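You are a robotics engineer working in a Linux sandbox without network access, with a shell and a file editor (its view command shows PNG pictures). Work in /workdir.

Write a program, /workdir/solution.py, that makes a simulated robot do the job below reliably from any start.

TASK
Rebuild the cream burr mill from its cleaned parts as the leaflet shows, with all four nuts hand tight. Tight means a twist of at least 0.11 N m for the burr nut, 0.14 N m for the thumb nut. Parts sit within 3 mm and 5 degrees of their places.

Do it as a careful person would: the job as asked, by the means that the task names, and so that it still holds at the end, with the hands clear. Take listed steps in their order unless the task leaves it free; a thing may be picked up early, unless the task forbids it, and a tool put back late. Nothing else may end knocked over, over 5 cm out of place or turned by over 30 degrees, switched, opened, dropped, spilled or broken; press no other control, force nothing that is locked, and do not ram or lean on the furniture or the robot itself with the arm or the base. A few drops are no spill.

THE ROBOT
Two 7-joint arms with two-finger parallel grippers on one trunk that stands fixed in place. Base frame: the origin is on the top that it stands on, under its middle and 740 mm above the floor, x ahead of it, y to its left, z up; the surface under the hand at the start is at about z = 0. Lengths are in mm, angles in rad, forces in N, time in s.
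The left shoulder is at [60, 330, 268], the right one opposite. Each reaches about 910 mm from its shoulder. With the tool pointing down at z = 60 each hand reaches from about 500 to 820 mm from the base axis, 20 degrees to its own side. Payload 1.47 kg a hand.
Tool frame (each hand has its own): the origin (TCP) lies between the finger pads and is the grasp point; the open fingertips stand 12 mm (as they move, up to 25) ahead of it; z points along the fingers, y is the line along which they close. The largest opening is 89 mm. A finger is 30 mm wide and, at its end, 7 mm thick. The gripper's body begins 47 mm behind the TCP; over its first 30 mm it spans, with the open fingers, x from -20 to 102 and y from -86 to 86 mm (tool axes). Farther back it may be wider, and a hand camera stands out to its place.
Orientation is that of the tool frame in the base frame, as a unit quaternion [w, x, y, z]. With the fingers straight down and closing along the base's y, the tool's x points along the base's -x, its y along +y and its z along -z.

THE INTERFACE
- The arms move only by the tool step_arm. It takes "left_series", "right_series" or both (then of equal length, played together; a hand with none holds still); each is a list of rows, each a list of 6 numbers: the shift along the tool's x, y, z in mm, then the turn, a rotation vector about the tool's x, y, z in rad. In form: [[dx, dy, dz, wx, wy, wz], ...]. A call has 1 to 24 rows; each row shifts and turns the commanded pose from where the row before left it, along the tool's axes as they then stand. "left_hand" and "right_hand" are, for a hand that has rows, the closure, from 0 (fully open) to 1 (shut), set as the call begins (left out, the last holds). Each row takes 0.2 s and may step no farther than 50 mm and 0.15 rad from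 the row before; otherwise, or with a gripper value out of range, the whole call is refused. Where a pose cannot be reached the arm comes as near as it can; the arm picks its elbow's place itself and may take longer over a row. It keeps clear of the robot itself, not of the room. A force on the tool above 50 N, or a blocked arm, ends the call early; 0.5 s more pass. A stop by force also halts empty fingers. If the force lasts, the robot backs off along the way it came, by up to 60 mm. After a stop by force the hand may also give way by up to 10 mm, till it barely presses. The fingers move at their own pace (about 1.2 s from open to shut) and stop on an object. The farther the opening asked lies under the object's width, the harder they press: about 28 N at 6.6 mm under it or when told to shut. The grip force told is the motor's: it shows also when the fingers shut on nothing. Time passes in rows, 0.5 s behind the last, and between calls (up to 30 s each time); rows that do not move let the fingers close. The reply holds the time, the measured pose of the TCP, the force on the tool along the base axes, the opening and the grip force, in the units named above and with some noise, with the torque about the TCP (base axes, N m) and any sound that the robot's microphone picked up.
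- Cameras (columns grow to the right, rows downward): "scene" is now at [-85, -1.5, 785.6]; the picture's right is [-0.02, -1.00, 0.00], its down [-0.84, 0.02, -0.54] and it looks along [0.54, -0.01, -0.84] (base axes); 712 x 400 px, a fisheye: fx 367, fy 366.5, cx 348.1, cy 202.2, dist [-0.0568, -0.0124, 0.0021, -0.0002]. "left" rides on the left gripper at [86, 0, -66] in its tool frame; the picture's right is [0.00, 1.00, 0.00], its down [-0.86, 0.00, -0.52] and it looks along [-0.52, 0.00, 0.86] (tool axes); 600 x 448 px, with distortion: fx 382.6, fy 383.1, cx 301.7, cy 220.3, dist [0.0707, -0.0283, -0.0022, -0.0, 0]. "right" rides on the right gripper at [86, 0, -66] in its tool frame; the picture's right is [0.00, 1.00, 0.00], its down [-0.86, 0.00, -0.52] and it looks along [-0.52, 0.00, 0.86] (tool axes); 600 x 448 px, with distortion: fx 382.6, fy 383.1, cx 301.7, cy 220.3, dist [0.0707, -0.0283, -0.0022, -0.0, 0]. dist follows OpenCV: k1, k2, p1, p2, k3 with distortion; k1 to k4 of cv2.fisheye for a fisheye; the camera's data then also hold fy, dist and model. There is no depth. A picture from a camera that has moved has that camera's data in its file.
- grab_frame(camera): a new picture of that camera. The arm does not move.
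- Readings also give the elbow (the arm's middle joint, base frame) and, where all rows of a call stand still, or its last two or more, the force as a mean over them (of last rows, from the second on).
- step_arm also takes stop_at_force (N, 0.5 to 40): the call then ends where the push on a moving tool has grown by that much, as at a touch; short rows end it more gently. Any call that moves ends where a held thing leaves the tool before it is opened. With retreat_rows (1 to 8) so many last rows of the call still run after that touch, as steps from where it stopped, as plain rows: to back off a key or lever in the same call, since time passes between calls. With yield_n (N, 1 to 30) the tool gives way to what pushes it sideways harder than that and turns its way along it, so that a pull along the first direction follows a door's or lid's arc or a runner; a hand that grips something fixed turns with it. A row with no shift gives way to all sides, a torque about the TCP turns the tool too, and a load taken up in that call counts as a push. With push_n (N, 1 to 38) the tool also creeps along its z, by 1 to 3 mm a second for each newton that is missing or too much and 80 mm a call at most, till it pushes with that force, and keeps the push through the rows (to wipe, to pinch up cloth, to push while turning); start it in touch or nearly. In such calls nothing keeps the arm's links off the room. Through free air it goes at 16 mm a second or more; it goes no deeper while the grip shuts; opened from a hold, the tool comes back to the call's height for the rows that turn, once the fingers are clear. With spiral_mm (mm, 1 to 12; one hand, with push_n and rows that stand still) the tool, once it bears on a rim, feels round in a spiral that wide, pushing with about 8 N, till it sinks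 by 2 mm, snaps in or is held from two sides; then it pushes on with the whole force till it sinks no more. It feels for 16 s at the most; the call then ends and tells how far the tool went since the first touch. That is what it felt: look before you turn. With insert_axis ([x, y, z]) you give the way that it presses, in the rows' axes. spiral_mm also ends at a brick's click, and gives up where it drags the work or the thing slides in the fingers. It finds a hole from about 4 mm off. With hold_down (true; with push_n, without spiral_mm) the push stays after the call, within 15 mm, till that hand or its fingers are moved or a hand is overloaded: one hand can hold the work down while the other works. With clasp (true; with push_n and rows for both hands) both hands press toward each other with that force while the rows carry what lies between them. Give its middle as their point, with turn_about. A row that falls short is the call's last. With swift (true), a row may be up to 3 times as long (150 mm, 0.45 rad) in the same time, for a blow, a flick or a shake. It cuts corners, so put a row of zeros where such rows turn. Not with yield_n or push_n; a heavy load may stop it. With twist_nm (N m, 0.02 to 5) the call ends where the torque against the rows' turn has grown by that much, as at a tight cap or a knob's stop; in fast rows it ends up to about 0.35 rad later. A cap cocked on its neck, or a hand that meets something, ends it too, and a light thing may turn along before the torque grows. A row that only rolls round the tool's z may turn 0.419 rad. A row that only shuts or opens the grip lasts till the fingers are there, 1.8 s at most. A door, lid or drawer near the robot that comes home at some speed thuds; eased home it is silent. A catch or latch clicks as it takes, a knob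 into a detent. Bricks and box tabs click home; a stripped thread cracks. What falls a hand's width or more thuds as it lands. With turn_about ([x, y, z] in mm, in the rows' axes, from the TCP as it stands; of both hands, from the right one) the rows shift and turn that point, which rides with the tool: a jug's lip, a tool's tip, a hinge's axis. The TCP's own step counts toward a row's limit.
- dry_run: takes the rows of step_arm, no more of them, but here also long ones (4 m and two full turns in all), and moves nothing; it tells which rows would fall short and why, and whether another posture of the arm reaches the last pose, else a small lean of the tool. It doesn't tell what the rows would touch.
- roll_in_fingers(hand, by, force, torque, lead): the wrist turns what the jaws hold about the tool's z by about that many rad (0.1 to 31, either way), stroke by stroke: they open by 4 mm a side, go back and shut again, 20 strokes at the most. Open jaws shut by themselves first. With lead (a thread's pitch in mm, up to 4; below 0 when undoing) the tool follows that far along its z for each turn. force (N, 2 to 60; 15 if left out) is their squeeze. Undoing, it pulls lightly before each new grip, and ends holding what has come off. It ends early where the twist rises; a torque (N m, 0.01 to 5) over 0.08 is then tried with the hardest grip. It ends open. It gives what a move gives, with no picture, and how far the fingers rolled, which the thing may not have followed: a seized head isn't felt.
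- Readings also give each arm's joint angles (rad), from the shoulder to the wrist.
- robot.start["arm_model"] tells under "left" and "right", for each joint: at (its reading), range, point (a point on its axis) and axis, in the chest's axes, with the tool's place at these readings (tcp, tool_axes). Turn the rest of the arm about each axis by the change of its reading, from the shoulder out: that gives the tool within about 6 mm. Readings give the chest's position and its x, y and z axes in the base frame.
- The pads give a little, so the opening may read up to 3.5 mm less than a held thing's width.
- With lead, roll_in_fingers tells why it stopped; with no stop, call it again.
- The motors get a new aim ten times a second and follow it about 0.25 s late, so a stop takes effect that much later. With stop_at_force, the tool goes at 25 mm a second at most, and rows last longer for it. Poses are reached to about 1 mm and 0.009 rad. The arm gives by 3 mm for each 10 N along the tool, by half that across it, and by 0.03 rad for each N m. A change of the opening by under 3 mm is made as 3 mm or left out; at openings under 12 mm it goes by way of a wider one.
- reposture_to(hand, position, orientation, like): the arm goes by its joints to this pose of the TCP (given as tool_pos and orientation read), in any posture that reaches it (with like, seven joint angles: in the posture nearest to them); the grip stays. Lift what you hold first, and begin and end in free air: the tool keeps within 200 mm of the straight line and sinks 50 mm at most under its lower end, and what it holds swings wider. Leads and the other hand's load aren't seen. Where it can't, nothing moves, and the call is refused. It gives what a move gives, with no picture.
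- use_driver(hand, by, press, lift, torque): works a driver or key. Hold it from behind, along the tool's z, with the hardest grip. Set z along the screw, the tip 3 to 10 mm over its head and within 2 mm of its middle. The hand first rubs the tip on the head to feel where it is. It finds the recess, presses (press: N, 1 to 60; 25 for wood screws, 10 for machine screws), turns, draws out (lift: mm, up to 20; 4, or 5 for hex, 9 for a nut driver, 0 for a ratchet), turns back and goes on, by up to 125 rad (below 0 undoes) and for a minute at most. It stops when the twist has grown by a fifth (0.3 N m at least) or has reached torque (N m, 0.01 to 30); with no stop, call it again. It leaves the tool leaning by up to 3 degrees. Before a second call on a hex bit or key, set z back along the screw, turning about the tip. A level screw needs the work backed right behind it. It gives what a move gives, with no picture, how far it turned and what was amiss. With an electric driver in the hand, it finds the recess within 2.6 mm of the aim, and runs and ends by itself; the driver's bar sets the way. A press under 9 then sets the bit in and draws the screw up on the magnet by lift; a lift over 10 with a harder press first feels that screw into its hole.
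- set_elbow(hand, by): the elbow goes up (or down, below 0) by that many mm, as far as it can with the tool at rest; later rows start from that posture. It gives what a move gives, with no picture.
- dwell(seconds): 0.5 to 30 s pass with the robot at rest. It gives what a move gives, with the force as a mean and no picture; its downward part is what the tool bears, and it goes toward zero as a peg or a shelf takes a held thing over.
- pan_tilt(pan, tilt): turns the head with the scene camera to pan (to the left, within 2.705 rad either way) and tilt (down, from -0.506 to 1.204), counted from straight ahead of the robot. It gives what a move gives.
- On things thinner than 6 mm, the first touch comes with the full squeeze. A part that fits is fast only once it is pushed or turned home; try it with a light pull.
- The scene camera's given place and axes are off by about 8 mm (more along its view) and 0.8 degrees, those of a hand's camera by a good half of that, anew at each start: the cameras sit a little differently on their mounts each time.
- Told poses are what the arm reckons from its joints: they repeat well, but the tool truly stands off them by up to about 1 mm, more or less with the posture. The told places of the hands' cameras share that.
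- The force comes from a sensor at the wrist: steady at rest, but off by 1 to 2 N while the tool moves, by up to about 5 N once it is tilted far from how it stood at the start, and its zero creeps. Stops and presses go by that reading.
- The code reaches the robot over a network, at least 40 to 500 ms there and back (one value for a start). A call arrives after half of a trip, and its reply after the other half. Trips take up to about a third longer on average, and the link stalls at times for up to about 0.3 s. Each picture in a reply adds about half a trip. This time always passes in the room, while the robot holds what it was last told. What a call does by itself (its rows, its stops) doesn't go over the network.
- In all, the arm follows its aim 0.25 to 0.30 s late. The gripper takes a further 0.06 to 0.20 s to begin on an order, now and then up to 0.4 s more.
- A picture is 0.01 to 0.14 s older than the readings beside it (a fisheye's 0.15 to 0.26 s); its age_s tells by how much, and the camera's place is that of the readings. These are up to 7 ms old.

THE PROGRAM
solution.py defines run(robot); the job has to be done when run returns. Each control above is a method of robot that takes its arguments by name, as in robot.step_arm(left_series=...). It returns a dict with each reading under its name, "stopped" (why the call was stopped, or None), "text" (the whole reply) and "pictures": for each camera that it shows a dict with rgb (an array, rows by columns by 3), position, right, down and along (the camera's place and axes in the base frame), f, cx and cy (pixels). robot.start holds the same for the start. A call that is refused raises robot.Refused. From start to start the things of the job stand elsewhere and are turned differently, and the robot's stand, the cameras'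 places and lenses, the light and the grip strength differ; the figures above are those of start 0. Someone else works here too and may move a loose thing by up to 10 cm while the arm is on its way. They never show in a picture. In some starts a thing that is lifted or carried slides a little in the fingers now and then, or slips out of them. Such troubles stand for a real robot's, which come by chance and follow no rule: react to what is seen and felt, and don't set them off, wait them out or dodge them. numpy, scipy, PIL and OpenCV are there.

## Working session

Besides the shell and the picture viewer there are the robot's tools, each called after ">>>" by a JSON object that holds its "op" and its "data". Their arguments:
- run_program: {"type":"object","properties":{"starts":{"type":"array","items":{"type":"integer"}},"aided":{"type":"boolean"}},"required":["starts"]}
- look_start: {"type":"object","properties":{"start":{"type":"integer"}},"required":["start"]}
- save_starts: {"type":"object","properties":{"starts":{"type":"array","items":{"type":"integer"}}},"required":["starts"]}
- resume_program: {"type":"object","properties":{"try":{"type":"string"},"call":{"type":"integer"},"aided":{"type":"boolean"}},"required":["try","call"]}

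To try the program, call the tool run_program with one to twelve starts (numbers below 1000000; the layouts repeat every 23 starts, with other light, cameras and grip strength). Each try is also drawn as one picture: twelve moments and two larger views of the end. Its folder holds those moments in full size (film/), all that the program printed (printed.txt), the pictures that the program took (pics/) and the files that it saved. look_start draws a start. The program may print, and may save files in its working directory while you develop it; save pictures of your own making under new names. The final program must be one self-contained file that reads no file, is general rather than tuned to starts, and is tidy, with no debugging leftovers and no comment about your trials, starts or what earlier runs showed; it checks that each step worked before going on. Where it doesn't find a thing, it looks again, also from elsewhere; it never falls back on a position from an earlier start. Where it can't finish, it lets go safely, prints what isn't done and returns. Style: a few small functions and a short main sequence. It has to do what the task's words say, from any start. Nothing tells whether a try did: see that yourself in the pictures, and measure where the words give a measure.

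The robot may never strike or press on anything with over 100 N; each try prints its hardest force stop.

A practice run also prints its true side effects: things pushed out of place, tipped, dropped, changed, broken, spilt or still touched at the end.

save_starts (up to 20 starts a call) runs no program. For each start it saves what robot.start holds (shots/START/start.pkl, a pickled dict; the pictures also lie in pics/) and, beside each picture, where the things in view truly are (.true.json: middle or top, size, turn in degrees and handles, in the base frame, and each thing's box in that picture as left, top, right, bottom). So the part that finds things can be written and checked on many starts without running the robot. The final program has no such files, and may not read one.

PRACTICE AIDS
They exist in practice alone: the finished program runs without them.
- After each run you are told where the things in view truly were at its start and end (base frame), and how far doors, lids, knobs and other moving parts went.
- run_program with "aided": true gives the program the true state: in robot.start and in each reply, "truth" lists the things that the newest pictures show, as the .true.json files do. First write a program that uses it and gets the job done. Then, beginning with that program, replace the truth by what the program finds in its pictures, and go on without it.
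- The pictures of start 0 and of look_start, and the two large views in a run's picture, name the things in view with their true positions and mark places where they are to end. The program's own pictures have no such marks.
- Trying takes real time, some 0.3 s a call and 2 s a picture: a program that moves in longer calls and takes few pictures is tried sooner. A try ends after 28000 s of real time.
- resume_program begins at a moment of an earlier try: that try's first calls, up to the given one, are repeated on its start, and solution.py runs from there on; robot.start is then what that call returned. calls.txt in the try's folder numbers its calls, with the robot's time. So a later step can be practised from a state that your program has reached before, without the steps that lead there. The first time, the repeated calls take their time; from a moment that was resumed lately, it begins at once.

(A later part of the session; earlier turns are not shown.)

```bash
cd /workdir && grep -v "spot" runs/034_start2/ev.txt | cut -c1-200 | sed 's/\.0\b//g; s/  */ /g'
```

```text
898 grip [ 0.1 0.1 -0.2] t0 e(0.3,1,1) 0.49/0.83
898 mill [-0. -0.1 0. ] e(1.7,1.3,0) y-0.4 0.70/0.34 seat [-0.5 -0. 0.2]
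900 grip [-0. 0.1 0.1] t0 e(0.1,1,0.6) 0.50/0.83
900 mill [-0.1 -0. 0. ] e(1.6,1.3,0) y-0.4 0.69/0.35 seat [-0.5 0.1 0.3]
904 grip [ 0.1 -1. -0.1] t3 e(-0.3,0.2,2.1) TILT2 0.42/0.82
905 lower [ 1.2 -0.4 147. ] F [-0.6 0.4 1. ]
906 grip [-0.1 1. -0.1] t0 e(-0.3,0.8,0.9) 0.42/0.83
909 seat [-0.5 -0. 0. ] t0 e(0.1,0.9,0.6) 0.58/1.00
909 STEP 13 bean tube t=1716 real=45
909 take right pitch 0 cost 0.4 [421.3 238.7]
925 took 58.1 22.8 [-0.5 -0.3 0.6]
933 grip [ 0. -0. -0.] t0 e(-0.8,0.8,-0.4) 0.44/0.58
933 mill [ 0.2 -0.7 0. ] e(1.8,0.6,0) y-0.2 0.70/0.40 seat [-1. 1.5 0.6]
936 grip [-0.2 0.1 0. ] t0 e(0.1,0.7,0.6) 0.39/0.57
936 mill [-0. 0.3 0. ] e(1.8,0.9,0) y-0.3 0.64/0.45 seat [-0.9 1.2 1.1]
940 grip [-0.7 -0.1 -1.4] t0 e(-1.3,0.2,-0.9) TILT1 0.35/0.60
941 lower [ -0.3 -1.2 164.1] F [-0.6 0.4 0.7]
942 grip [-0.1 -0. -0.3] t0 e(-1.5,0.2,-1.2) TILT1 0.37/0.60
945 seat [-0. 0.4 -1.7] t0 e(-0.3,-0.1,-10.1) TILT1 0.13/1.00
945 STEP 14 stopper t=1775 real=123
945 take right pitch 0 cost 0.3 [327.5 178.9]
958 took 19.7 21.6 [ 0.1 -0.1 0.3]
966 grip [-1.2 -0.7 0.6] t2 e(-0.3,-0.1,0.9) 0.39/0.66
966 mill [ 0.1 -0. 0. ] e(1.9,0.8,0) y-0.2 0.67/0.40 seat [ 1.2 -1.5 0.3]
968 grip [ 0.1 0.4 -0.2] t0 e(0.4,0.6,1.9) TILT2 0.38/0.66
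968 mill [0.1 0.2 0. ] e(1.9,0.9,0) y-0.2 0.62/0.38 seat [ 1.3 -0.9 0.7]
970 x fit the hand met something
970 x carry_out the hand met something
977 grip [-0.4 0.4 0.8] t0 e(-0.3,0.7,3.5) TILT4 0.47/0.66
979 lower 0.9316546588826924 F [-1.3 0.4 0. ]
981 STEP 14 stopper t=1840 real=192
981 take right pitch 0 cost 0 [ 385. -375.]
992 took 19.7 22 [-1.1 -0.1 -0.5]
999 grip [-1. 0.8 0.8] t3 e(-0.1,0.8,1.2) 0.40/0.66
999 mill [-1.4 -1.8 0. ] e(0.5,-0.7,0) y-0.4 0.71/0.37 seat [ 3.5 -1.1 0.4]
1001 grip [ 0.7 -0.9 -0.3] t4 e(1.2,0.4,2.3) TILT2 0.45/0.67
1001 mill [ 0.1 -0. 0. ] e(0.6,-0.7,0) y-0.4 0.69/0.39 seat [ 3.6 -1.1 0.7]
1007 grip [-0. -0.1 0.3] t1 e(0.1,1,1.3) TILT2 0.49/0.67
1007 x dip_in it has caught on the rim
1009 grip [ 1. -0.6 0.3] t2 e(0.3,-0.5,0.4) TILT1 0.43/0.66
1009 mill [ 0.1 -0.8 0. ] e(0.7,-1.6,0) y-0.4 0.65/0.40 seat [-0.1 0.8 0.4]
1012 grip [0. 0.1 0.3] t0 e(0.5,0.7,2.2) TILT2 0.44/0.66
1012 mill [-0. 0.1 0. ] e(0.7,-1.4,0) y-0.4 0.55/0.33 seat [-1.4 1. 1. ]
1014 x fit the hand met something
1014 x carry_out the hand met something
1017 ! step_arm heard: thud
1020 grip [ 0.1 0.5 -3.5] t0 e(-0.6,-0,10.7) TILT17 0.29/0.68
1021 x set_down the hand met something
1021 x recover the hand met something
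1021 STEP 14 stopper t=1898 real=303
1021 x carry_out it is not to be seen
1025 grip [0.2 3.6 0.1] t9 e(0.2,3.1,10.2) TILT16 0.39/0.65
1027 x set_down the hand met something
1027 x recover the hand met something
1027 STEP 14 stopper t=1907 real=315
1027 x carry_out it is not to be seen
1033 grip [ 0.1 -0.3 0.8] t0 e(-0.9,0.2,4.5) TILT6 0.42/0.65
1035 x set_down the hand met something
1035 x recover the hand met something
1035 STEP 14 stopper t=1918 real=328
1035 x carry_out it is not to be seen
1039 grip [0.2 0.1 0. ] t0 e(-0,0.6,4) TILT6 0.38/0.65
1041 x set_down the hand met something
1041 x recover the hand met something
1041 STEP 14 stopper t=1927 real=338
1041 x carry_out it is not to be seen
1048 grip [-0.2 0.2 0.3] t0 e(-0.2,0.4,2.6) TILT4 0.43/0.64
1050 x set_down the hand met something
1050 x recover the hand met something
1050 TRUTH [('burr mill', [0, 171], 0), ('dosing cup', [14, 66], 0), ('chute', [74, 110], 2), ('sweeper wheel', [125, 139], 0), ('cone burr', [139, 159], 0), ('burr carrier', [141.
1050 END real=357 cpu=10
```

```bash
cd /workdir && wc -l src/* && cat src/k_hand.py
```

```text
   64 src/a_head.py
  129 src/b_arm.py
  221 src/c_parts.py
  169 src/d_pic.py
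  123 src/e_room.py
  175 src/f_bot.py
  120 src/g_match.py
   57 src/h_survey.py
  121 src/i_find.py
   96 src/j_plan.py
  294 src/k_hand.py
  109 src/l_main.py
 1678 total
# ---------------------------------------------------------------- taking parts and setting them down

IN_FINGERS = np.array([0.6, 0.6, 1.5, 0.0, 0.0, 0.02])


def close_look(bot, hand, part):
    """A picture of a part at the fingers; it is blind where they or the part's neighbours may stand before it."""
    picture = bot.look(hand)
    eye = picture.camera()[0]
    picture.blind = picture.covered([picture.fingers], 5)
    for thing in bot.loose:
        if 1 < apart(thing, part) < 140 and thing.middle[2] + 60 > part.place[2]:
            bulk = Prism(thing.kind.radius + 4, 0, thing.kind.height + 1)
            ends = lambda uv: (eye + np.linalg.norm(part.middle - eye) * picture.rays(uv) - thing.place).reshape(-1, 3)
            picture.blind |= picture.mapped(lambda uv: bulk.hides(ends(uv), eye - thing.place).reshape(uv.shape[:2]))
    return picture


@contextmanager
def working(bot, reach, away=None):
    """Takes the hand to where its work begins; whatever happens then, it ends by drawing straight back as far."""
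    hand, (start, axes) = reach.hand, tool_pose(reach.hand, reach.posture)
    away, there = -axes[:, 2] if away is None else away, False
    try:
        bot.park(other_hand(hand))
        bot.travel(hand, reach.posture)
        there = True
        yield
    except Blocked:
        bot.shunned[hand].append(reach.posture)
        raise
    finally:
        for _ in range(3 * there):
            here = bot.pose(hand)[0]
            if (start - here) @ away < 3 or not bot.slide(hand, here + (start - here) @ away * away, stop_at_force=10):
                break
            let_go(bot, hand)


def let_go(bot, hand):
    bot.grip(hand, min(bot.gap(hand) + 8, 89))
    bot.grips[hand] = None


def squeeze(bot, hand, kind):
    bot.grip(hand, kind.width - 9)
    check_gap(bot, hand, kind)


def check_gap(bot, hand, kind):
    if abs(bot.gap(hand) - kind.width) > 2.5:
        bot.grips[hand] = None
        raise Trouble("it is not in the fingers")


def spotted(bot, hand, part, reach):
    """The part where the hand's camera shows it, within reach pixels of where it was thought to stand."""
    picture = close_look(bot, hand, part)
    if support(picture, part)[1] < 0.3:
        return part
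    seen = best_stance(picture, part, around(picture.project(part.middle), reach))
    if support(picture, seen)[0] < 0.12 or colour_match(picture, seen) < 0.002:
        raise Trouble("it is not where it was")
    period = 2 * PI / part.kind.alike
    return seen.turned(np.round(wrap(part.yaw - seen.yaw) / period) * period)


def take(bot, part, reach):
    """Picks a part up from the table."""
    hand, seen, grip = reach.hand, reach.thing, reach.hold.grip(part.kind)
    bot.grip(hand, opening(part.kind))
    with working(bot, reach):
        bot.loose.remove(part)
        for back in (max(part.kind.height - part.kind.tips, 10) + 8, 0.0):
            seen = spotted(bot, hand, seen, 25)
            if apart(seen, part) > 12 or abs(wrap(seen.yaw - reach.thing.yaw)) > 0.3:
                bot.loose.append(seen)
                raise Trouble("it stands otherwise than it seemed")
            position, axes = tool_for(seen, grip)
            bot.settle(hand, position - (back + 3) * axes[:, 2], axes)
        bot.slide(hand, position, axes, step=1.5, stop_at_force=4)
        seen = spotted(bot, hand, seen, 6)
        squeeze(bot, hand, part.kind)
        position, axes = bot.pose(hand)
        centred = replace(seen, place=seen.place + (position - seen.place) @ axes[:, 1] * axes[:, 1])
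        bot.holds(hand, fitted(centred, [close_look(bot, hand, centred)], np.array([0.5, 0.5, 0, 0, 0, 0.03])))


def as_shown(picture, part):
    """The part where the picture shows it: it may have slid in the fingers, and a wide one tipped between them."""
    pin, pads = picture.fingers.axes[:, 1] @ part.axes, UP * (part.kind.tips + part.kind.height) / 2
    tries = [fitted(part.moved((0, 0, -drop, 0, 0, 0)), [picture], IN_FINGERS, (2.5, 1.5)) for drop in np.arange(-4.5, 10, 1.5)]
    for angle in np.r_[-5:0, 1:6] * 0.05 if part.kind.radius > 20 else ():
        tries.append(fitted(part.moved(np.r_[np.cross(pads, pin), pin] * angle), [picture],
                            IN_FINGERS + 0.03 * np.r_[0, 0, 0, np.abs(pin)], (2.5, 1.5, 1.5)))
    return max(tries, key=lambda t: support(picture, t)[0] - 0.03 * (t.axes[:, 2] @ part.axes[:, 2] < 1 - 1e-6)
               - 0.005 * np.linalg.norm(t.place - part.place))


def check_grip(bot, hand):
    """Makes sure that the part is still in the fingers and measures how it sits there; gives the picture."""
    check_gap(bot, hand, bot.grips[hand].kind)
    picture = close_look(bot, hand, bot.held(hand))
    bot.holds(hand, as_shown(picture, bot.held(hand)))
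    return picture


def lower(bot, hand, height):
    """Lowers the held part gently till it bears on something or its foot is at this height; gives its foot's height."""
    bot.slide(hand, bot.pose(hand)[0] + (height - bot.held(hand).place[2]) * UP, step=1.5, stop_at_force=4)
    return bot.held(hand).place[2]


def bring(bot, hand, thing):
    """Moves the held part through free air till it stands as this thing does."""
    bot.settle(hand, *tool_for(thing, bot.grips[hand]))


def raised(thing, height):
    return replace(thing, place=np.r_[thing.place[:2], height])


def set_down(bot, reach):
    hand = reach.hand
    with working(bot, reach):
        check_grip(bot, hand)
        bring(bot, hand, raised(reach.thing, 10.0))
        if lower(bot, hand, -7.0) > 6:
            raise Blocked("the spot on the table is not free")
        bot.loose.append(raised(reach.thing, 0.0))
        let_go(bot, hand)


# ---------------------------------------------------------------- putting parts on the mill

NEAR_SEAT = np.array([3.0, 3.0, 0.7, 0.0, 0.0, 0.03])
DIP_IN = np.array([  # a wide part's way into a close fit: shifts along and across its lean, height over the rim, lean
    (-2, 0, 5, 1), (-2, 0, 3, 1), (-2, 0, 1.5, 1), (-2, 0, 0.5, 1), (-2, 0, -0.3, 1),  # its low edge dips in
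    (-1, 0, -0.3, 1), (0, 0.7, -0.3, 1), (0.8, -0.7, -0.3, 1), (1.3, 0, -0.3, 1), (1.3, 0, -0.5, 1),  # and meets the wall
    (1.3, 1, -1, 1), (1.3, 1, -1.3, 1), (1.3, -1, -1.7, 1), (1.3, -1, -2.1, 1), (1.3, 0.9, -2.5, 1), (1.2, 0.9, -3, 1),
    (1, -0.7, -3.5, 0.85), (0.6, 0, -4, 0.7), (0.2, 0, -4.5, 0.4), (0, 0, -5, 0.15), (0, 0, -5, 0)]) * (1, 1, 1, 0.07)


def screened(pictures, things):
    """Copies of the pictures that are blind where these things show."""
    copies = [copy(picture) for picture in pictures]
    for picture in copies:
        picture.blind = picture.blind | picture.covered(things, 8)
    return copies


def locate(bot, step, pictures):
    """Measures where the mill stands, and gives the step's seat as the pictures show it."""
    bare = screened(pictures, bot.mounted)
    mill = fitted(bot.mill, bare, NEAR_SEAT, (12, 8, 5, 3, 2, 1.5) if len(pictures) == 1 else (4, 2.5, 1.5))
    if support(bare[-1], mill)[0] < 0.1:
        raise Trouble("the mill is not where it was")
    bot.mill, seat = raised(mill, 0.0), step.seated(mill)
    if step.guide:
        guide = next(done.seated(mill) for done in bot.done if done.kind is step.guide)
        clear = screened(pictures, [thing for thing in bot.mounted if thing.kind in (BURR_NUT, THUMB_NUT)])
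        seen = best_shift(clear[0], guide, around(clear[0].project(guide.middle), 6))[1]
        seen = fitted(seen, clear, np.array([2, 2, 0.7, *[0.02 * (step.guide is TUBE)] * 2, 0.02]))
        seat.place += seen.at(step.guide.height * UP) - guide.at(step.guide.height * UP)
    return seat


def aim(bot, hand, step, twist):
    """Brings the held part close over its seat, looking twice on the way; gives the seat."""
    pictures = []
    for above in (14.0, 4.0):
        pictures += screened([check_grip(bot, hand)], [bot.held(hand)])
        seat = locate(bot, step, pictures).moved((0, -3.0 * (step.kind is CHUTE), 0, 0, 0, twist))
        if bot.held(hand).place[2] > step.entry + 30:
            bring(bot, hand, raised(seat, bot.held(hand).place[2]))
        bring(bot, hand, raised(seat, step.entry + above))
    return seat


def lay_against_face(bot, hand):
    """Brings the held part's back to just off the mill's front."""
    inward = bot.mill.axes[:, 1]
    if not bot.slide(hand, bot.pose(hand)[0] + 7 * inward, step=0.5, stop_at_force=3):
        raise Trouble("the mill's front was not felt")
    bot.slide(hand, bot.pose(hand)[0] - 0.7 * inward)


def dip_in(bot, hand, step, seat):
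    """Starts a wide part in its close fit leaning, low edge first: set down flat it would catch on the rim and tip."""
    guide = next(done for done in bot.done if done.kind is step.guide)
    rim = seat.place + (guide.seat[2] + guide.kind.height - step.seat[2]) * UP
    low = unit(bot.pose(hand)[1][:, 0] * (1, 1, 0)) * (1 if bot.grips[hand].axes[0, 2] < 0 else -1)
    across, toward_wall = np.cross(UP, low), -low if step.kind.radius > guide.kind.radius else low
    poses = [tool_for(Thing(step.kind, rim + x * toward_wall + y * across + z * UP,
                            Rotation.from_rotvec(lean * across).as_matrix() @ seat.axes), bot.grips[hand])
             for x, y, z, lean in DIP_IN]
    bot.settle(hand, *poses[0])
    bot.follow(hand, poses[1:], stop_at_force=14)
    check_grip(bot, hand)
    part = bot.held(hand)
    if part.place[2] + 25 * np.sin(part.tilt) > rim[2] - 1.2:
        raise Trouble("it has caught on the rim")


def sink(bot, hand, step):
    """Lowers the part till it rests; where it bears on a rim, the hand feels round for the way in."""
    for spiral in (3, 5, None):
        foot = lower(bot, hand, step.rest - 5)
        if foot < step.rest + 2 or step.guide or not spiral:
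            break
        bot.call("step_arm", **{f"{hand}_series": [[0.0] * 6] * 6}, push_n=8, spiral_mm=spiral,
                 insert_axis=(-UP @ bot.pose(hand)[1]).tolist())
    check_grip(bot, hand)
    part = bot.held(hand)
    if not step.guide and (not -4 < part.place[2] - step.rest < 2.5 or part.tilt > 0.08):
        raise Trouble("it does not go in")


def insert(bot, hand, step, twist):
    """Lowers the held part into its seat; if it does not go in, lifts it and aims anew."""
    for tries_left in (2, 1, 0):
        seat = aim(bot, hand, step, twist)
        try:
            if step.kind is CHUTE:
                lay_against_face(bot, hand)
            if step.guide:
                dip_in(bot, hand, step, seat)
            return sink(bot, hand, step)
        except Trouble:
            if not tries_left or not bot.grips[hand] or bot.slide(
                    hand, bot.pose(hand)[0] + (step.entry + 20 - bot.held(hand).place[2]) * UP, step=5, stop_at_force=12):
                raise


def check_seat(bot, hand, part):
    return as_shown(close_look(bot, hand, part), part)


def fit(bot, reach, step):
    """Puts the held part in its seat."""
    hand, twist = reach.hand, reach.thing.yaw - bot.mill.yaw
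    with working(bot, reach, UP):
        insert(bot, hand, step, twist)
        if step.twist:
            screw_down(bot, hand, step)
        let_go(bot, hand)
    check_seat(bot, hand, step.seated(bot.mill).turned(twist))
    bot.done.append(step)


# ---------------------------------------------------------------- nuts

def free_sweep(bot, hand):
    """How far the tool may roll back and on from where it stands, for strokes as long as there is room for."""
    rolls = np.arange(-24, 25) * 0.1
    q = bot.joints(hand) + np.outer(rolls * MIRROR[hand][1], np.eye(7)[6])
    space = replace(bot.space(hand, touching=[bot.mill] + bot.mounted), shape=body(bot.gap(hand) + 8))
    clear = space.clearance(q, hand_low=True)
    free = (joint_room(q) > 0.04) & (np.abs(q[:, 6]) < 2.9) & (clear > min(clear[24] - 4, 12))
    back, on = -0.1 * np.argmin(np.r_[free[23::-1], 0]), 0.1 * np.argmin(np.r_[free[25:], 0])
    return max(back, min(on - 2.4, -1.2)), min(on, max(back + 2.4, 1.2))


def roll(bot, hand, angle, pace=0.4, first=(), **options):
    """Rolls the tool about its z, clockwise from above; gives how far it went, and whether it was stopped."""
    count, before = min(int(abs(angle) / pace) + 1, 22), bot.pose(hand)[1]
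    rows = [*first] + [[0, 0, 0, 0, 0, angle / count]] * count
    stopped = bot.call("step_arm", **{f"{hand}_series": rows}, **options)["stopped"]
    return wrap(Rotation.from_matrix(before.T @ bot.pose(hand)[1]).as_rotvec()[2] - angle / 2) + angle / 2, stopped


def screw_down(bot, hand, step):
    """Turns a nut on, stroke by stroke, till two strokes in a row meet more than the twist that it needs."""
    kind, (back, on) = step.kind, free_sweep(bot, hand)
    lowest = bot.pose(hand)[0][2] - bot.held(hand).place[2] + step.seat[2]
    to_go = 2 * PI * step.thread / step.lead
    angle, firm, idle = 0.0, 0, 0.0
    while to_go > -8 * PI:
        went, snug = (0.0, True) if firm else roll(bot, hand, on - angle, twist_nm=0.12)
        if snug:
            more, tight = roll(bot, hand, np.clip(on - angle - went, 0.05, 0.8), pace=0.04, twist_nm=step.twist + 0.06)
            tight = tight or abs(bot.now[f"{hand}_ft_torque"][2] - idle) > step.twist + 0.02
            went, firm = went + more, firm + 1 if tight else 0
            if firm == 2:
                return
        to_go -= max(went, 0.5)
        down = np.clip(bot.pose(hand)[0][2] - lowest, 0, went * step.lead / (2 * PI))
        roll(bot, hand, back - angle - went, first=([0.0] * 6, [0, 0, down, 0, 0, 0]),
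             **{f"{hand}_hand": 1 - (kind.width + 8) / 89})
        angle, idle = back, bot.now[f"{hand}_ft_torque"][2]
        squeeze(bot, hand, kind)
    raise Trouble("it does not come tight")
```

```bash
cd /workdir && cat src/l_main.py src/c_parts.py
```

```text
# ---------------------------------------------------------------- the job

def calibrate(bot, hand, pictures):
    """Measures how a hand's camera sits, taking more pictures with it as long as its fingers don't show well."""
    cells = table_cells(bot.room)
    cells = cells[np.linalg.norm((cells - SHOULDER[hand])[:, :2], axis=1) < 500]
    for _ in range(4):
        own = [picture for picture in pictures if picture.hand == hand]
        if len(own) >= 4:
            with suppress(Trouble):
                bot.mount[hand][:] = mount_from_fingers(own)
                return
        pictures += photograph(bot, cells, hands=[hand])


def missing(bot):
    """The parts that are still to be put on and that are not known to be anywhere."""
    at_hand = Counter(thing.kind for thing in bot.loose + list(filter(None, bot.grips.values())))
    return Counter(step.kind for step in STEPS if step not in bot.done) - at_hand


def look_for_parts(bot, pictures):
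    for thing in [bot.leaflet, bot.mill] + bot.mounted:
        hide(pictures, thing)
    bot.loose += find_parts(pictures, bot.room, missing(bot), bot.things)


def survey(bot, pictures):
    """Finds the mill and all parts anew from these pictures, and takes more from elsewhere while any is missing."""
    bot.leaflet = bot.leaflet or find_large(LEAFLET, pictures, bot.room)
    hide(pictures, bot.leaflet)
    bot.mill = find_large(MILL, pictures, bot.room)
    bot.call("pan_tilt", pan=float(np.arctan2(bot.mill.place[1], bot.mill.place[0] + 85)), tilt=0.9)
    for height in (430.0, 360.0, None):
        bot.loose = []
        look_for_parts(bot, pictures)
        bot.room.unknown = 45.0
        if not missing(bot) or not height:
            return
        pictures += photograph(bot, table_cells(bot.room), height)


def put_aside(bot, hand):
    for spot in free_spots(bot, bot.held(hand))[:40]:
        there = Thing(bot.grips[hand].kind, spot)
        leave = reach_table(bot, hand, None, there, 14.0, turns=np.arange(12) * PI / 6)
        if leave.cost < 2.5:
            return set_down(bot, leave)
    raise Trouble("there is no free spot for it")


def recover(bot, places):
    """Empties the hands and finds what is missing: round these places first, then all over the table."""
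    for hand in HANDS:
        if bot.grips[hand]:
            put_aside(bot, hand)
    cells = table_cells(bot.room)
    if missing(bot):
        look_for_parts(bot, photograph(bot, cells[cdist(cells, places).min(1) < 130]))
    if missing(bot):
        survey(bot, photograph(bot, cells))


def carry_out(bot, step):
    """Takes a part of the step's kind to its seat, by way of a spot on the table if need be."""
    for _ in range(3):
        part = min((p for p in bot.loose if p.kind is step.kind), key=lambda p: apart(p, bot.mill), default=None)
        if not part:
            raise Trouble("it is not to be seen")
        bot.last_seen = part.place
        pick, put = plan(bot, part, step)
        take(bot, part, pick)
        if put.thing.place[2] > 0:
            return fit(bot, put, step)
        set_down(bot, put)
    raise Trouble("no hand gets it to its seat")


def assemble(bot):
    for step in STEPS[len(bot.done):]:
        bot.shunned = {hand: [] for hand in HANDS}
        for _ in range(6):
            try:
                carry_out(bot, step)
                break
            except Trouble as trouble:
                print(f"{step.kind.name}: {trouble}; trying again")
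                with suppress(Trouble):
                    recover(bot, [bot.last_seen] + [bot.pose(hand)[0] * (1, 1, 0) for hand in HANDS if bot.pose(hand)[0][2] < 500])
        else:
            return


def run(robot):
    bot = Bot(robot)
    try:
        bot.room = Room(look_round(bot))
        pictures = photograph(bot, table_cells(bot.room))
        for hand in HANDS:
            calibrate(bot, hand, pictures)
        survey(bot, pictures)
        assemble(bot)
    except Trouble as trouble:
        print(trouble)
    for hand in HANDS:
        with suppress(Trouble):
            bot.park(hand)
    left = [step.kind.name for step in STEPS if step not in bot.done]
    print("Not done: " + ", ".join(left) if left else "The mill is rebuilt.")
# ---------------------------------------------------------------- the parts and their places

CIRCLE = turn(2, np.arange(36) * PI / 18)[:, :, 0]
LYING = np.roll(np.eye(3), 1, 0)  # axes of a prism that runs along x, with its outline given in y and z


def strung(starts, ends, spacing):
    """Evenly spaced points along a row of lines, and the lines' direction at each."""
    reach = np.r_[0, np.cumsum(np.linalg.norm(ends - starts, axis=1))]
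    marks = np.arange(spacing / 2, reach[-1], spacing)
    line = np.searchsorted(reach, marks) - 1
    along = unit(ends - starts)[line]
    return starts[line] + (marks - reach[line])[:, None] * along, along


class Prism:
    """The hull of circles round some corners, drawn up from low to high.

    Its radius, and that of a hole through it, may be given as a pair: at the foot and at the top.
    """

    def __init__(self, radius, low, high, hole=0.0, corners=((0, 0),), axes=np.eye(3)):
        self.heights, self.holes, self.axes = np.array([low, high]), np.broadcast_to(hole, 2), axes
        self.middle = np.r_[np.mean(corners, 0), 0]
        rims = [(np.insert(np.array(corners, float), 2, z, 1)[:, None] + r * CIRCLE).reshape(-1, 3)
                for r, z in zip(np.broadcast_to(radius, 2), self.heights)]
        self.foot, self.top = (rim[ConvexHull(rims[0][:, :2]).vertices] @ axes.T for rim in rims)
        self.corners = np.vstack([self.foot, self.top])
        along = unit(np.roll(self.foot, -1, 0) - self.foot)
        self.sharp = (along * np.roll(along, 1, 0)).sum(1) < 0.95
        self.normals = np.vstack([unit(np.cross(along, self.top - self.foot)), -axes[:, 2], axes[:, 2]])
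        self.offsets = (self.corners @ self.normals.T).max(0)
        self.rims = [self.foot, self.top] + [(self.middle + z * UP + r * CIRCLE) @ axes.T
                                             for r, z in zip(self.holes, self.heights) if r]

    def edges(self, eye, spacing):
        """Points and directions of its rims, of its sharp sides and of those that the eye's rays graze."""
        facing = (self.normals @ eye > self.offsets)[:-2]
        sides = self.sharp | (facing != np.roll(facing, 1))
        return strung(np.vstack(self.rims + [self.foot[sides]]),
                      np.vstack([np.roll(rim, -1, 0) for rim in self.rims] + [self.top[sides]]), spacing)

    def hides(self, points, eye, skin=0.25):
        rays = eye - points
        toward = rays @ self.normals.T + 1e-9
        meet = (self.offsets - skin - points @ self.normals.T) / toward
        enter, leave = np.where(toward < 0, meet, 0).max(1, initial=0), np.where(toward > 0, meet, 1).min(1, initial=1)
        ends = (points + np.stack([enter, leave])[..., None] * rays) @ self.axes - self.middle
        in_hole = np.hypot(ends[..., 0], ends[..., 1]) < np.interp(ends[..., 2], self.heights, self.holes) + skin
        return (enter < leave) & ~in_hole.all(0)


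def slab(half_x, near, far, low, high, corner=0.0):
    return Prism(corner, low, high, 0, [(x * (half_x - corner), y) for x in (-1, 1) for y in (near + corner, far - corner)])


@dataclass(frozen=True, eq=False)
class Kind:
    """A part's shape, and where the fingers take it: how far apart, and with their tips how high over its foot."""
    name: str
    radius: float
    height: float
    prisms: list
    colour: tuple = ()  # its blueness, greenness and brightness against the table's
    width: float = 0.0
    tips: float = 0.0
    alike: int = 24  # the number of its turns that are as good as each other


STUD_ANGLES = np.radians([90, 210, 330])
STUDS = [(44 * np.cos(a), 44 * np.sin(a)) for a in STUD_ANGLES]
MILL = Kind("mill", 62, 171, [
    slab(61.8, -130.1, 63.5, 0, 12.6, 16.3), slab(55.65, -55.7, 57.6, 12.6, 124.6, 13.9),
    Prism(30.35, 124.6, 140.2, 27.4), Prism(4, 124.6, 171), *(Prism(3, 124.6, 158, 0, [at]) for at in STUDS),
    Prism(31, 12.6, 17.8, 28.5, [(0, -93.5)])], alike=1)
LEAFLET = Kind("leaflet", 210, 265, [Prism(0, -210, 210, 0, [(-96, 0), (97, 0), (57, 265)], LYING)], alike=1)
CUP = Kind("dosing cup", 27, 52, [Prism(27.1, 0, 52, 24.3)], (-0.22, 0, 0.08), 54, 40)
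CHUTE = Kind("chute", 27, 34, [
    slab(16, 20, 23, 0, 34), Prism(0, -11, 11, 0, [(-23, 0), (-4, 0), (20, 10), (20, 31), (0, 28), (-23, 12)], LYING)],
    (-0.96, -0.36, -0.47), 22, 12, alike=1)
SWEEPER = Kind("sweeper wheel", 24.5, 14, [Prism(24.5, 0, 3), Prism(8.8, 3, 14, 4.2)], (-0.26, 0, 0.19), 17.5, 8.5)
CONE = Kind("cone burr", 16, 20, [Prism(16, 0, 3.5), Prism((16, 10), 3.5, 20, 4.3)], (-0.09, 0, -0.32), 32, 1.8)
BURR_NUT = Kind("burr nut", 10.5, 17, [Prism(10.3, 0, 15.3), Prism((10.4, 9), 15.3, 17)], (-0.83, -0.31, -0.43), 20.7, 6)
SPACER = Kind("spacer", 7, 16, [Prism(7, 0, 16, 3.5)], (-0.62, 0.11, -0.3), 13, 5)
CARRIER = Kind("burr carrier", 53, 16, [
    Prism(33.4, 0, 6, 20), Prism(29, 6, 16, 25), *(Prism(9, 0, 6, 3.5, [at]) for at in STUDS)],
    (-0.09, 0, -0.62), 58, 7.5, alike=3)
THUMB_NUT = Kind("thumb nut", 11, 25, [Prism(8, 0, 13, 2.4), Prism(11, 13, 25, 2.4)], (-0.18, 0, 0.1), 22, 17)
RING_BURR = Kind("ring burr", 24.5, 22, [Prism(24.5, 0, 22, (17.5, 21.1))], (-0.05, 0, -0.39), 49, 14.5)
TUBE = Kind("bean tube", 29, 70, [Prism(29, 0, 10.5, 26), Prism(29, 10.5, 70, 26)], (-0.14, 0, -0.42), 57.5, 40)
STOPPER = Kind("stopper", 29, 30, [Prism(24.5, 0, 8), Prism(29, 8, 16), Prism(10, 16, 30)], (-0.47, -0.04, -0.5), 20, 19)


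def block(middle, yaw, half, top, corner=0.0):
    """Something that stands on the table: a rectangle with round corners, up to a height."""
    return [*middle[:2], yaw, half[0] - corner, half[1] - corner, corner, top]


@dataclass(eq=False)
class Thing:
    """A thing in the room; its place is the middle of its foot."""
    kind: Kind
    place: np.ndarray
    axes: np.ndarray = field(default_factory=lambda: np.eye(3))

    @property
    def yaw(self):
        return np.arctan2(self.axes[1, 0], self.axes[0, 0])

    @property
    def tilt(self):
        return np.arccos(min(self.axes[2, 2], 1))

    @property
    def middle(self):
        return self.at((0, 0, self.kind.height / 2))

    def moved(self, by):
        """A copy, shifted along and turned about its own axes."""
        return Thing(self.kind, self.at(by[:3]), self.axes @ Rotation.from_rotvec(by[3:]).as_matrix())

    def turned(self, angle):
        return self.moved((0, 0, 0, 0, 0, angle))

    def at(self, points):
        return self.place + np.asarray(points, float) @ self.axes.T

    def hides(self, points, eye):
        """Whether it stands between these points and the eye."""
        points, eye = (points - self.place) @ self.axes, (eye - self.place) @ self.axes
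        return np.any([prism.hides(points, eye) for prism in self.kind.prisms], 0)

    def edges(self, eye, fineness=1.0):
        """Points and directions, in its own frame, of the edges that show from the eye."""
        spacing = fineness * (1.5 + self.kind.radius / 25)
        edges = [prism.edges((eye - self.place) @ self.axes, spacing) for prism in self.kind.prisms]
        points, along = (np.vstack(x) for x in zip(*edges))
        shown = ~self.hides(self.at(points), eye)
        return points[shown], along[shown]

    def blocks(self):
        if self.kind is MILL:
            return [block(self.at((0, -33, 0)), self.yaw, (62, 97), 18, 16),
                    block(self.at((0, -3, 0)), self.yaw, (56, 61), 125, 14), block(self.place, 0, (47, 47), 171, 47)]
        if self.kind is LEAFLET:
            return [block(self.at((0, (y + 97) / 2, 0)), self.yaw, (210, (97 - y) / 2), min(265, 1.75 * (y + 112)))
                    for y in range(-96, 50, 16)]
        radius = self.kind.radius
        return [block(self.place, 0, (radius, radius), self.place[2] + self.kind.height, radius)]


def blocks_of(things):
    return [b for thing in things for b in thing.blocks()]


def apart(a, b):
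    return np.linalg.norm((a.place - b.place)[:2])


@dataclass(frozen=True)
class Hold:
    """How the tool stands on a part: its turn about the part's axis, the part's offset along its x, and its lean."""
    yaw: float = 0.0
    offset: float = 0.0
    pitch: float = 0.0
    turns: tuple = tuple(np.arange(24) * PI / 12)  # of the part in its seat, that leave room for the fingers

    def grip(self, kind):
        """The part in the tool's frame."""
        axes, sine = downward(self.yaw, self.pitch).T, np.sin(self.pitch)
        between_tips = np.array([self.offset, 0, fingertip(kind.width)])
        return Thing(kind, between_tips - axes[:, 2] * (kind.tips + 15 * abs(sine) - self.offset * sine), axes)


def tool_for(thing, grip):
    """The tool's position and axes with which a gripped part stands as this thing does."""
    axes = thing.axes @ grip.axes.T
    return thing.place - axes @ grip.place, axes


def shifted(yaw, offset, turns):
    """The two holds that close across a direction, with the fingers shifted along it."""
    return Hold(yaw, offset, 0.0, turns), Hold(yaw + PI, -offset, 0.0, turns)


@dataclass(frozen=True, eq=False)
class Step:
    """A part's seat in the mill's frame, and the holds with which it can be put there."""
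    kind: Kind
    seat: tuple
    entry: float  # the height of its foot where it meets what guides it
    holds: tuple = (Hold(),)
    twist: float = 0.0  # that a nut needs to be tight, in N m
    lead: float = 0.0  # of a nut's thread
    thread: float = 0.0  # how far a nut has to be screwed down
    guide: Kind = None  # for a wide, close fit: the part that it slides into or over

    @property
    def rest(self):
        """The height of its foot where it sinks no more without being turned."""
        return self.seat[2] + self.thread

    def seated(self, mill):
        return Thing(self.kind, mill.at(self.seat), mill.axes)


THIRDS = (0.0, 2 * PI / 3, -2 * PI / 3)
STEPS = [
    Step(CUP, (0, -93.5, 14.0), 18, (Hold(PI / 2, turns=(0.0, -0.15, 0.15, -0.3, 0.3)),)),
    Step(CHUTE, (0, -80.0, 75.0), 102, (Hold(PI / 2, -3.5, 0.0, (0.0,)), Hold(-PI / 2, 3.5, -0.15, (0.0,)))),
    Step(SWEEPER, (0, 0, 124.6), 171),
    Step(CONE, (0, 0, 138.6), 171),
    Step(BURR_NUT, (0, 0, 158.6), 171, twist=0.11, lead=1.25, thread=7.9),
    *(Step(SPACER, (*stud, 124.6), 158, shifted(angle, 5.5, (0.0, -0.25, 0.25))) for stud, angle in zip(STUDS, STUD_ANGLES)),
    Step(CARRIER, (0, 0, 140.6), 176, shifted(PI / 2, 3.0, THIRDS)),
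    *(Step(THUMB_NUT, (*stud, 146.6), 158, twist=0.14, lead=0.8, thread=3.0) for stud in STUDS),
    Step(RING_BURR, (0, 0, 146.6), 176, shifted(PI / 2, 7.5, THIRDS), guide=CARRIER),
    Step(TUBE, (0, 0, 156.6), 176, guide=RING_BURR),
    Step(STOPPER, (0, 0, 218.6), 227, guide=TUBE)]
```

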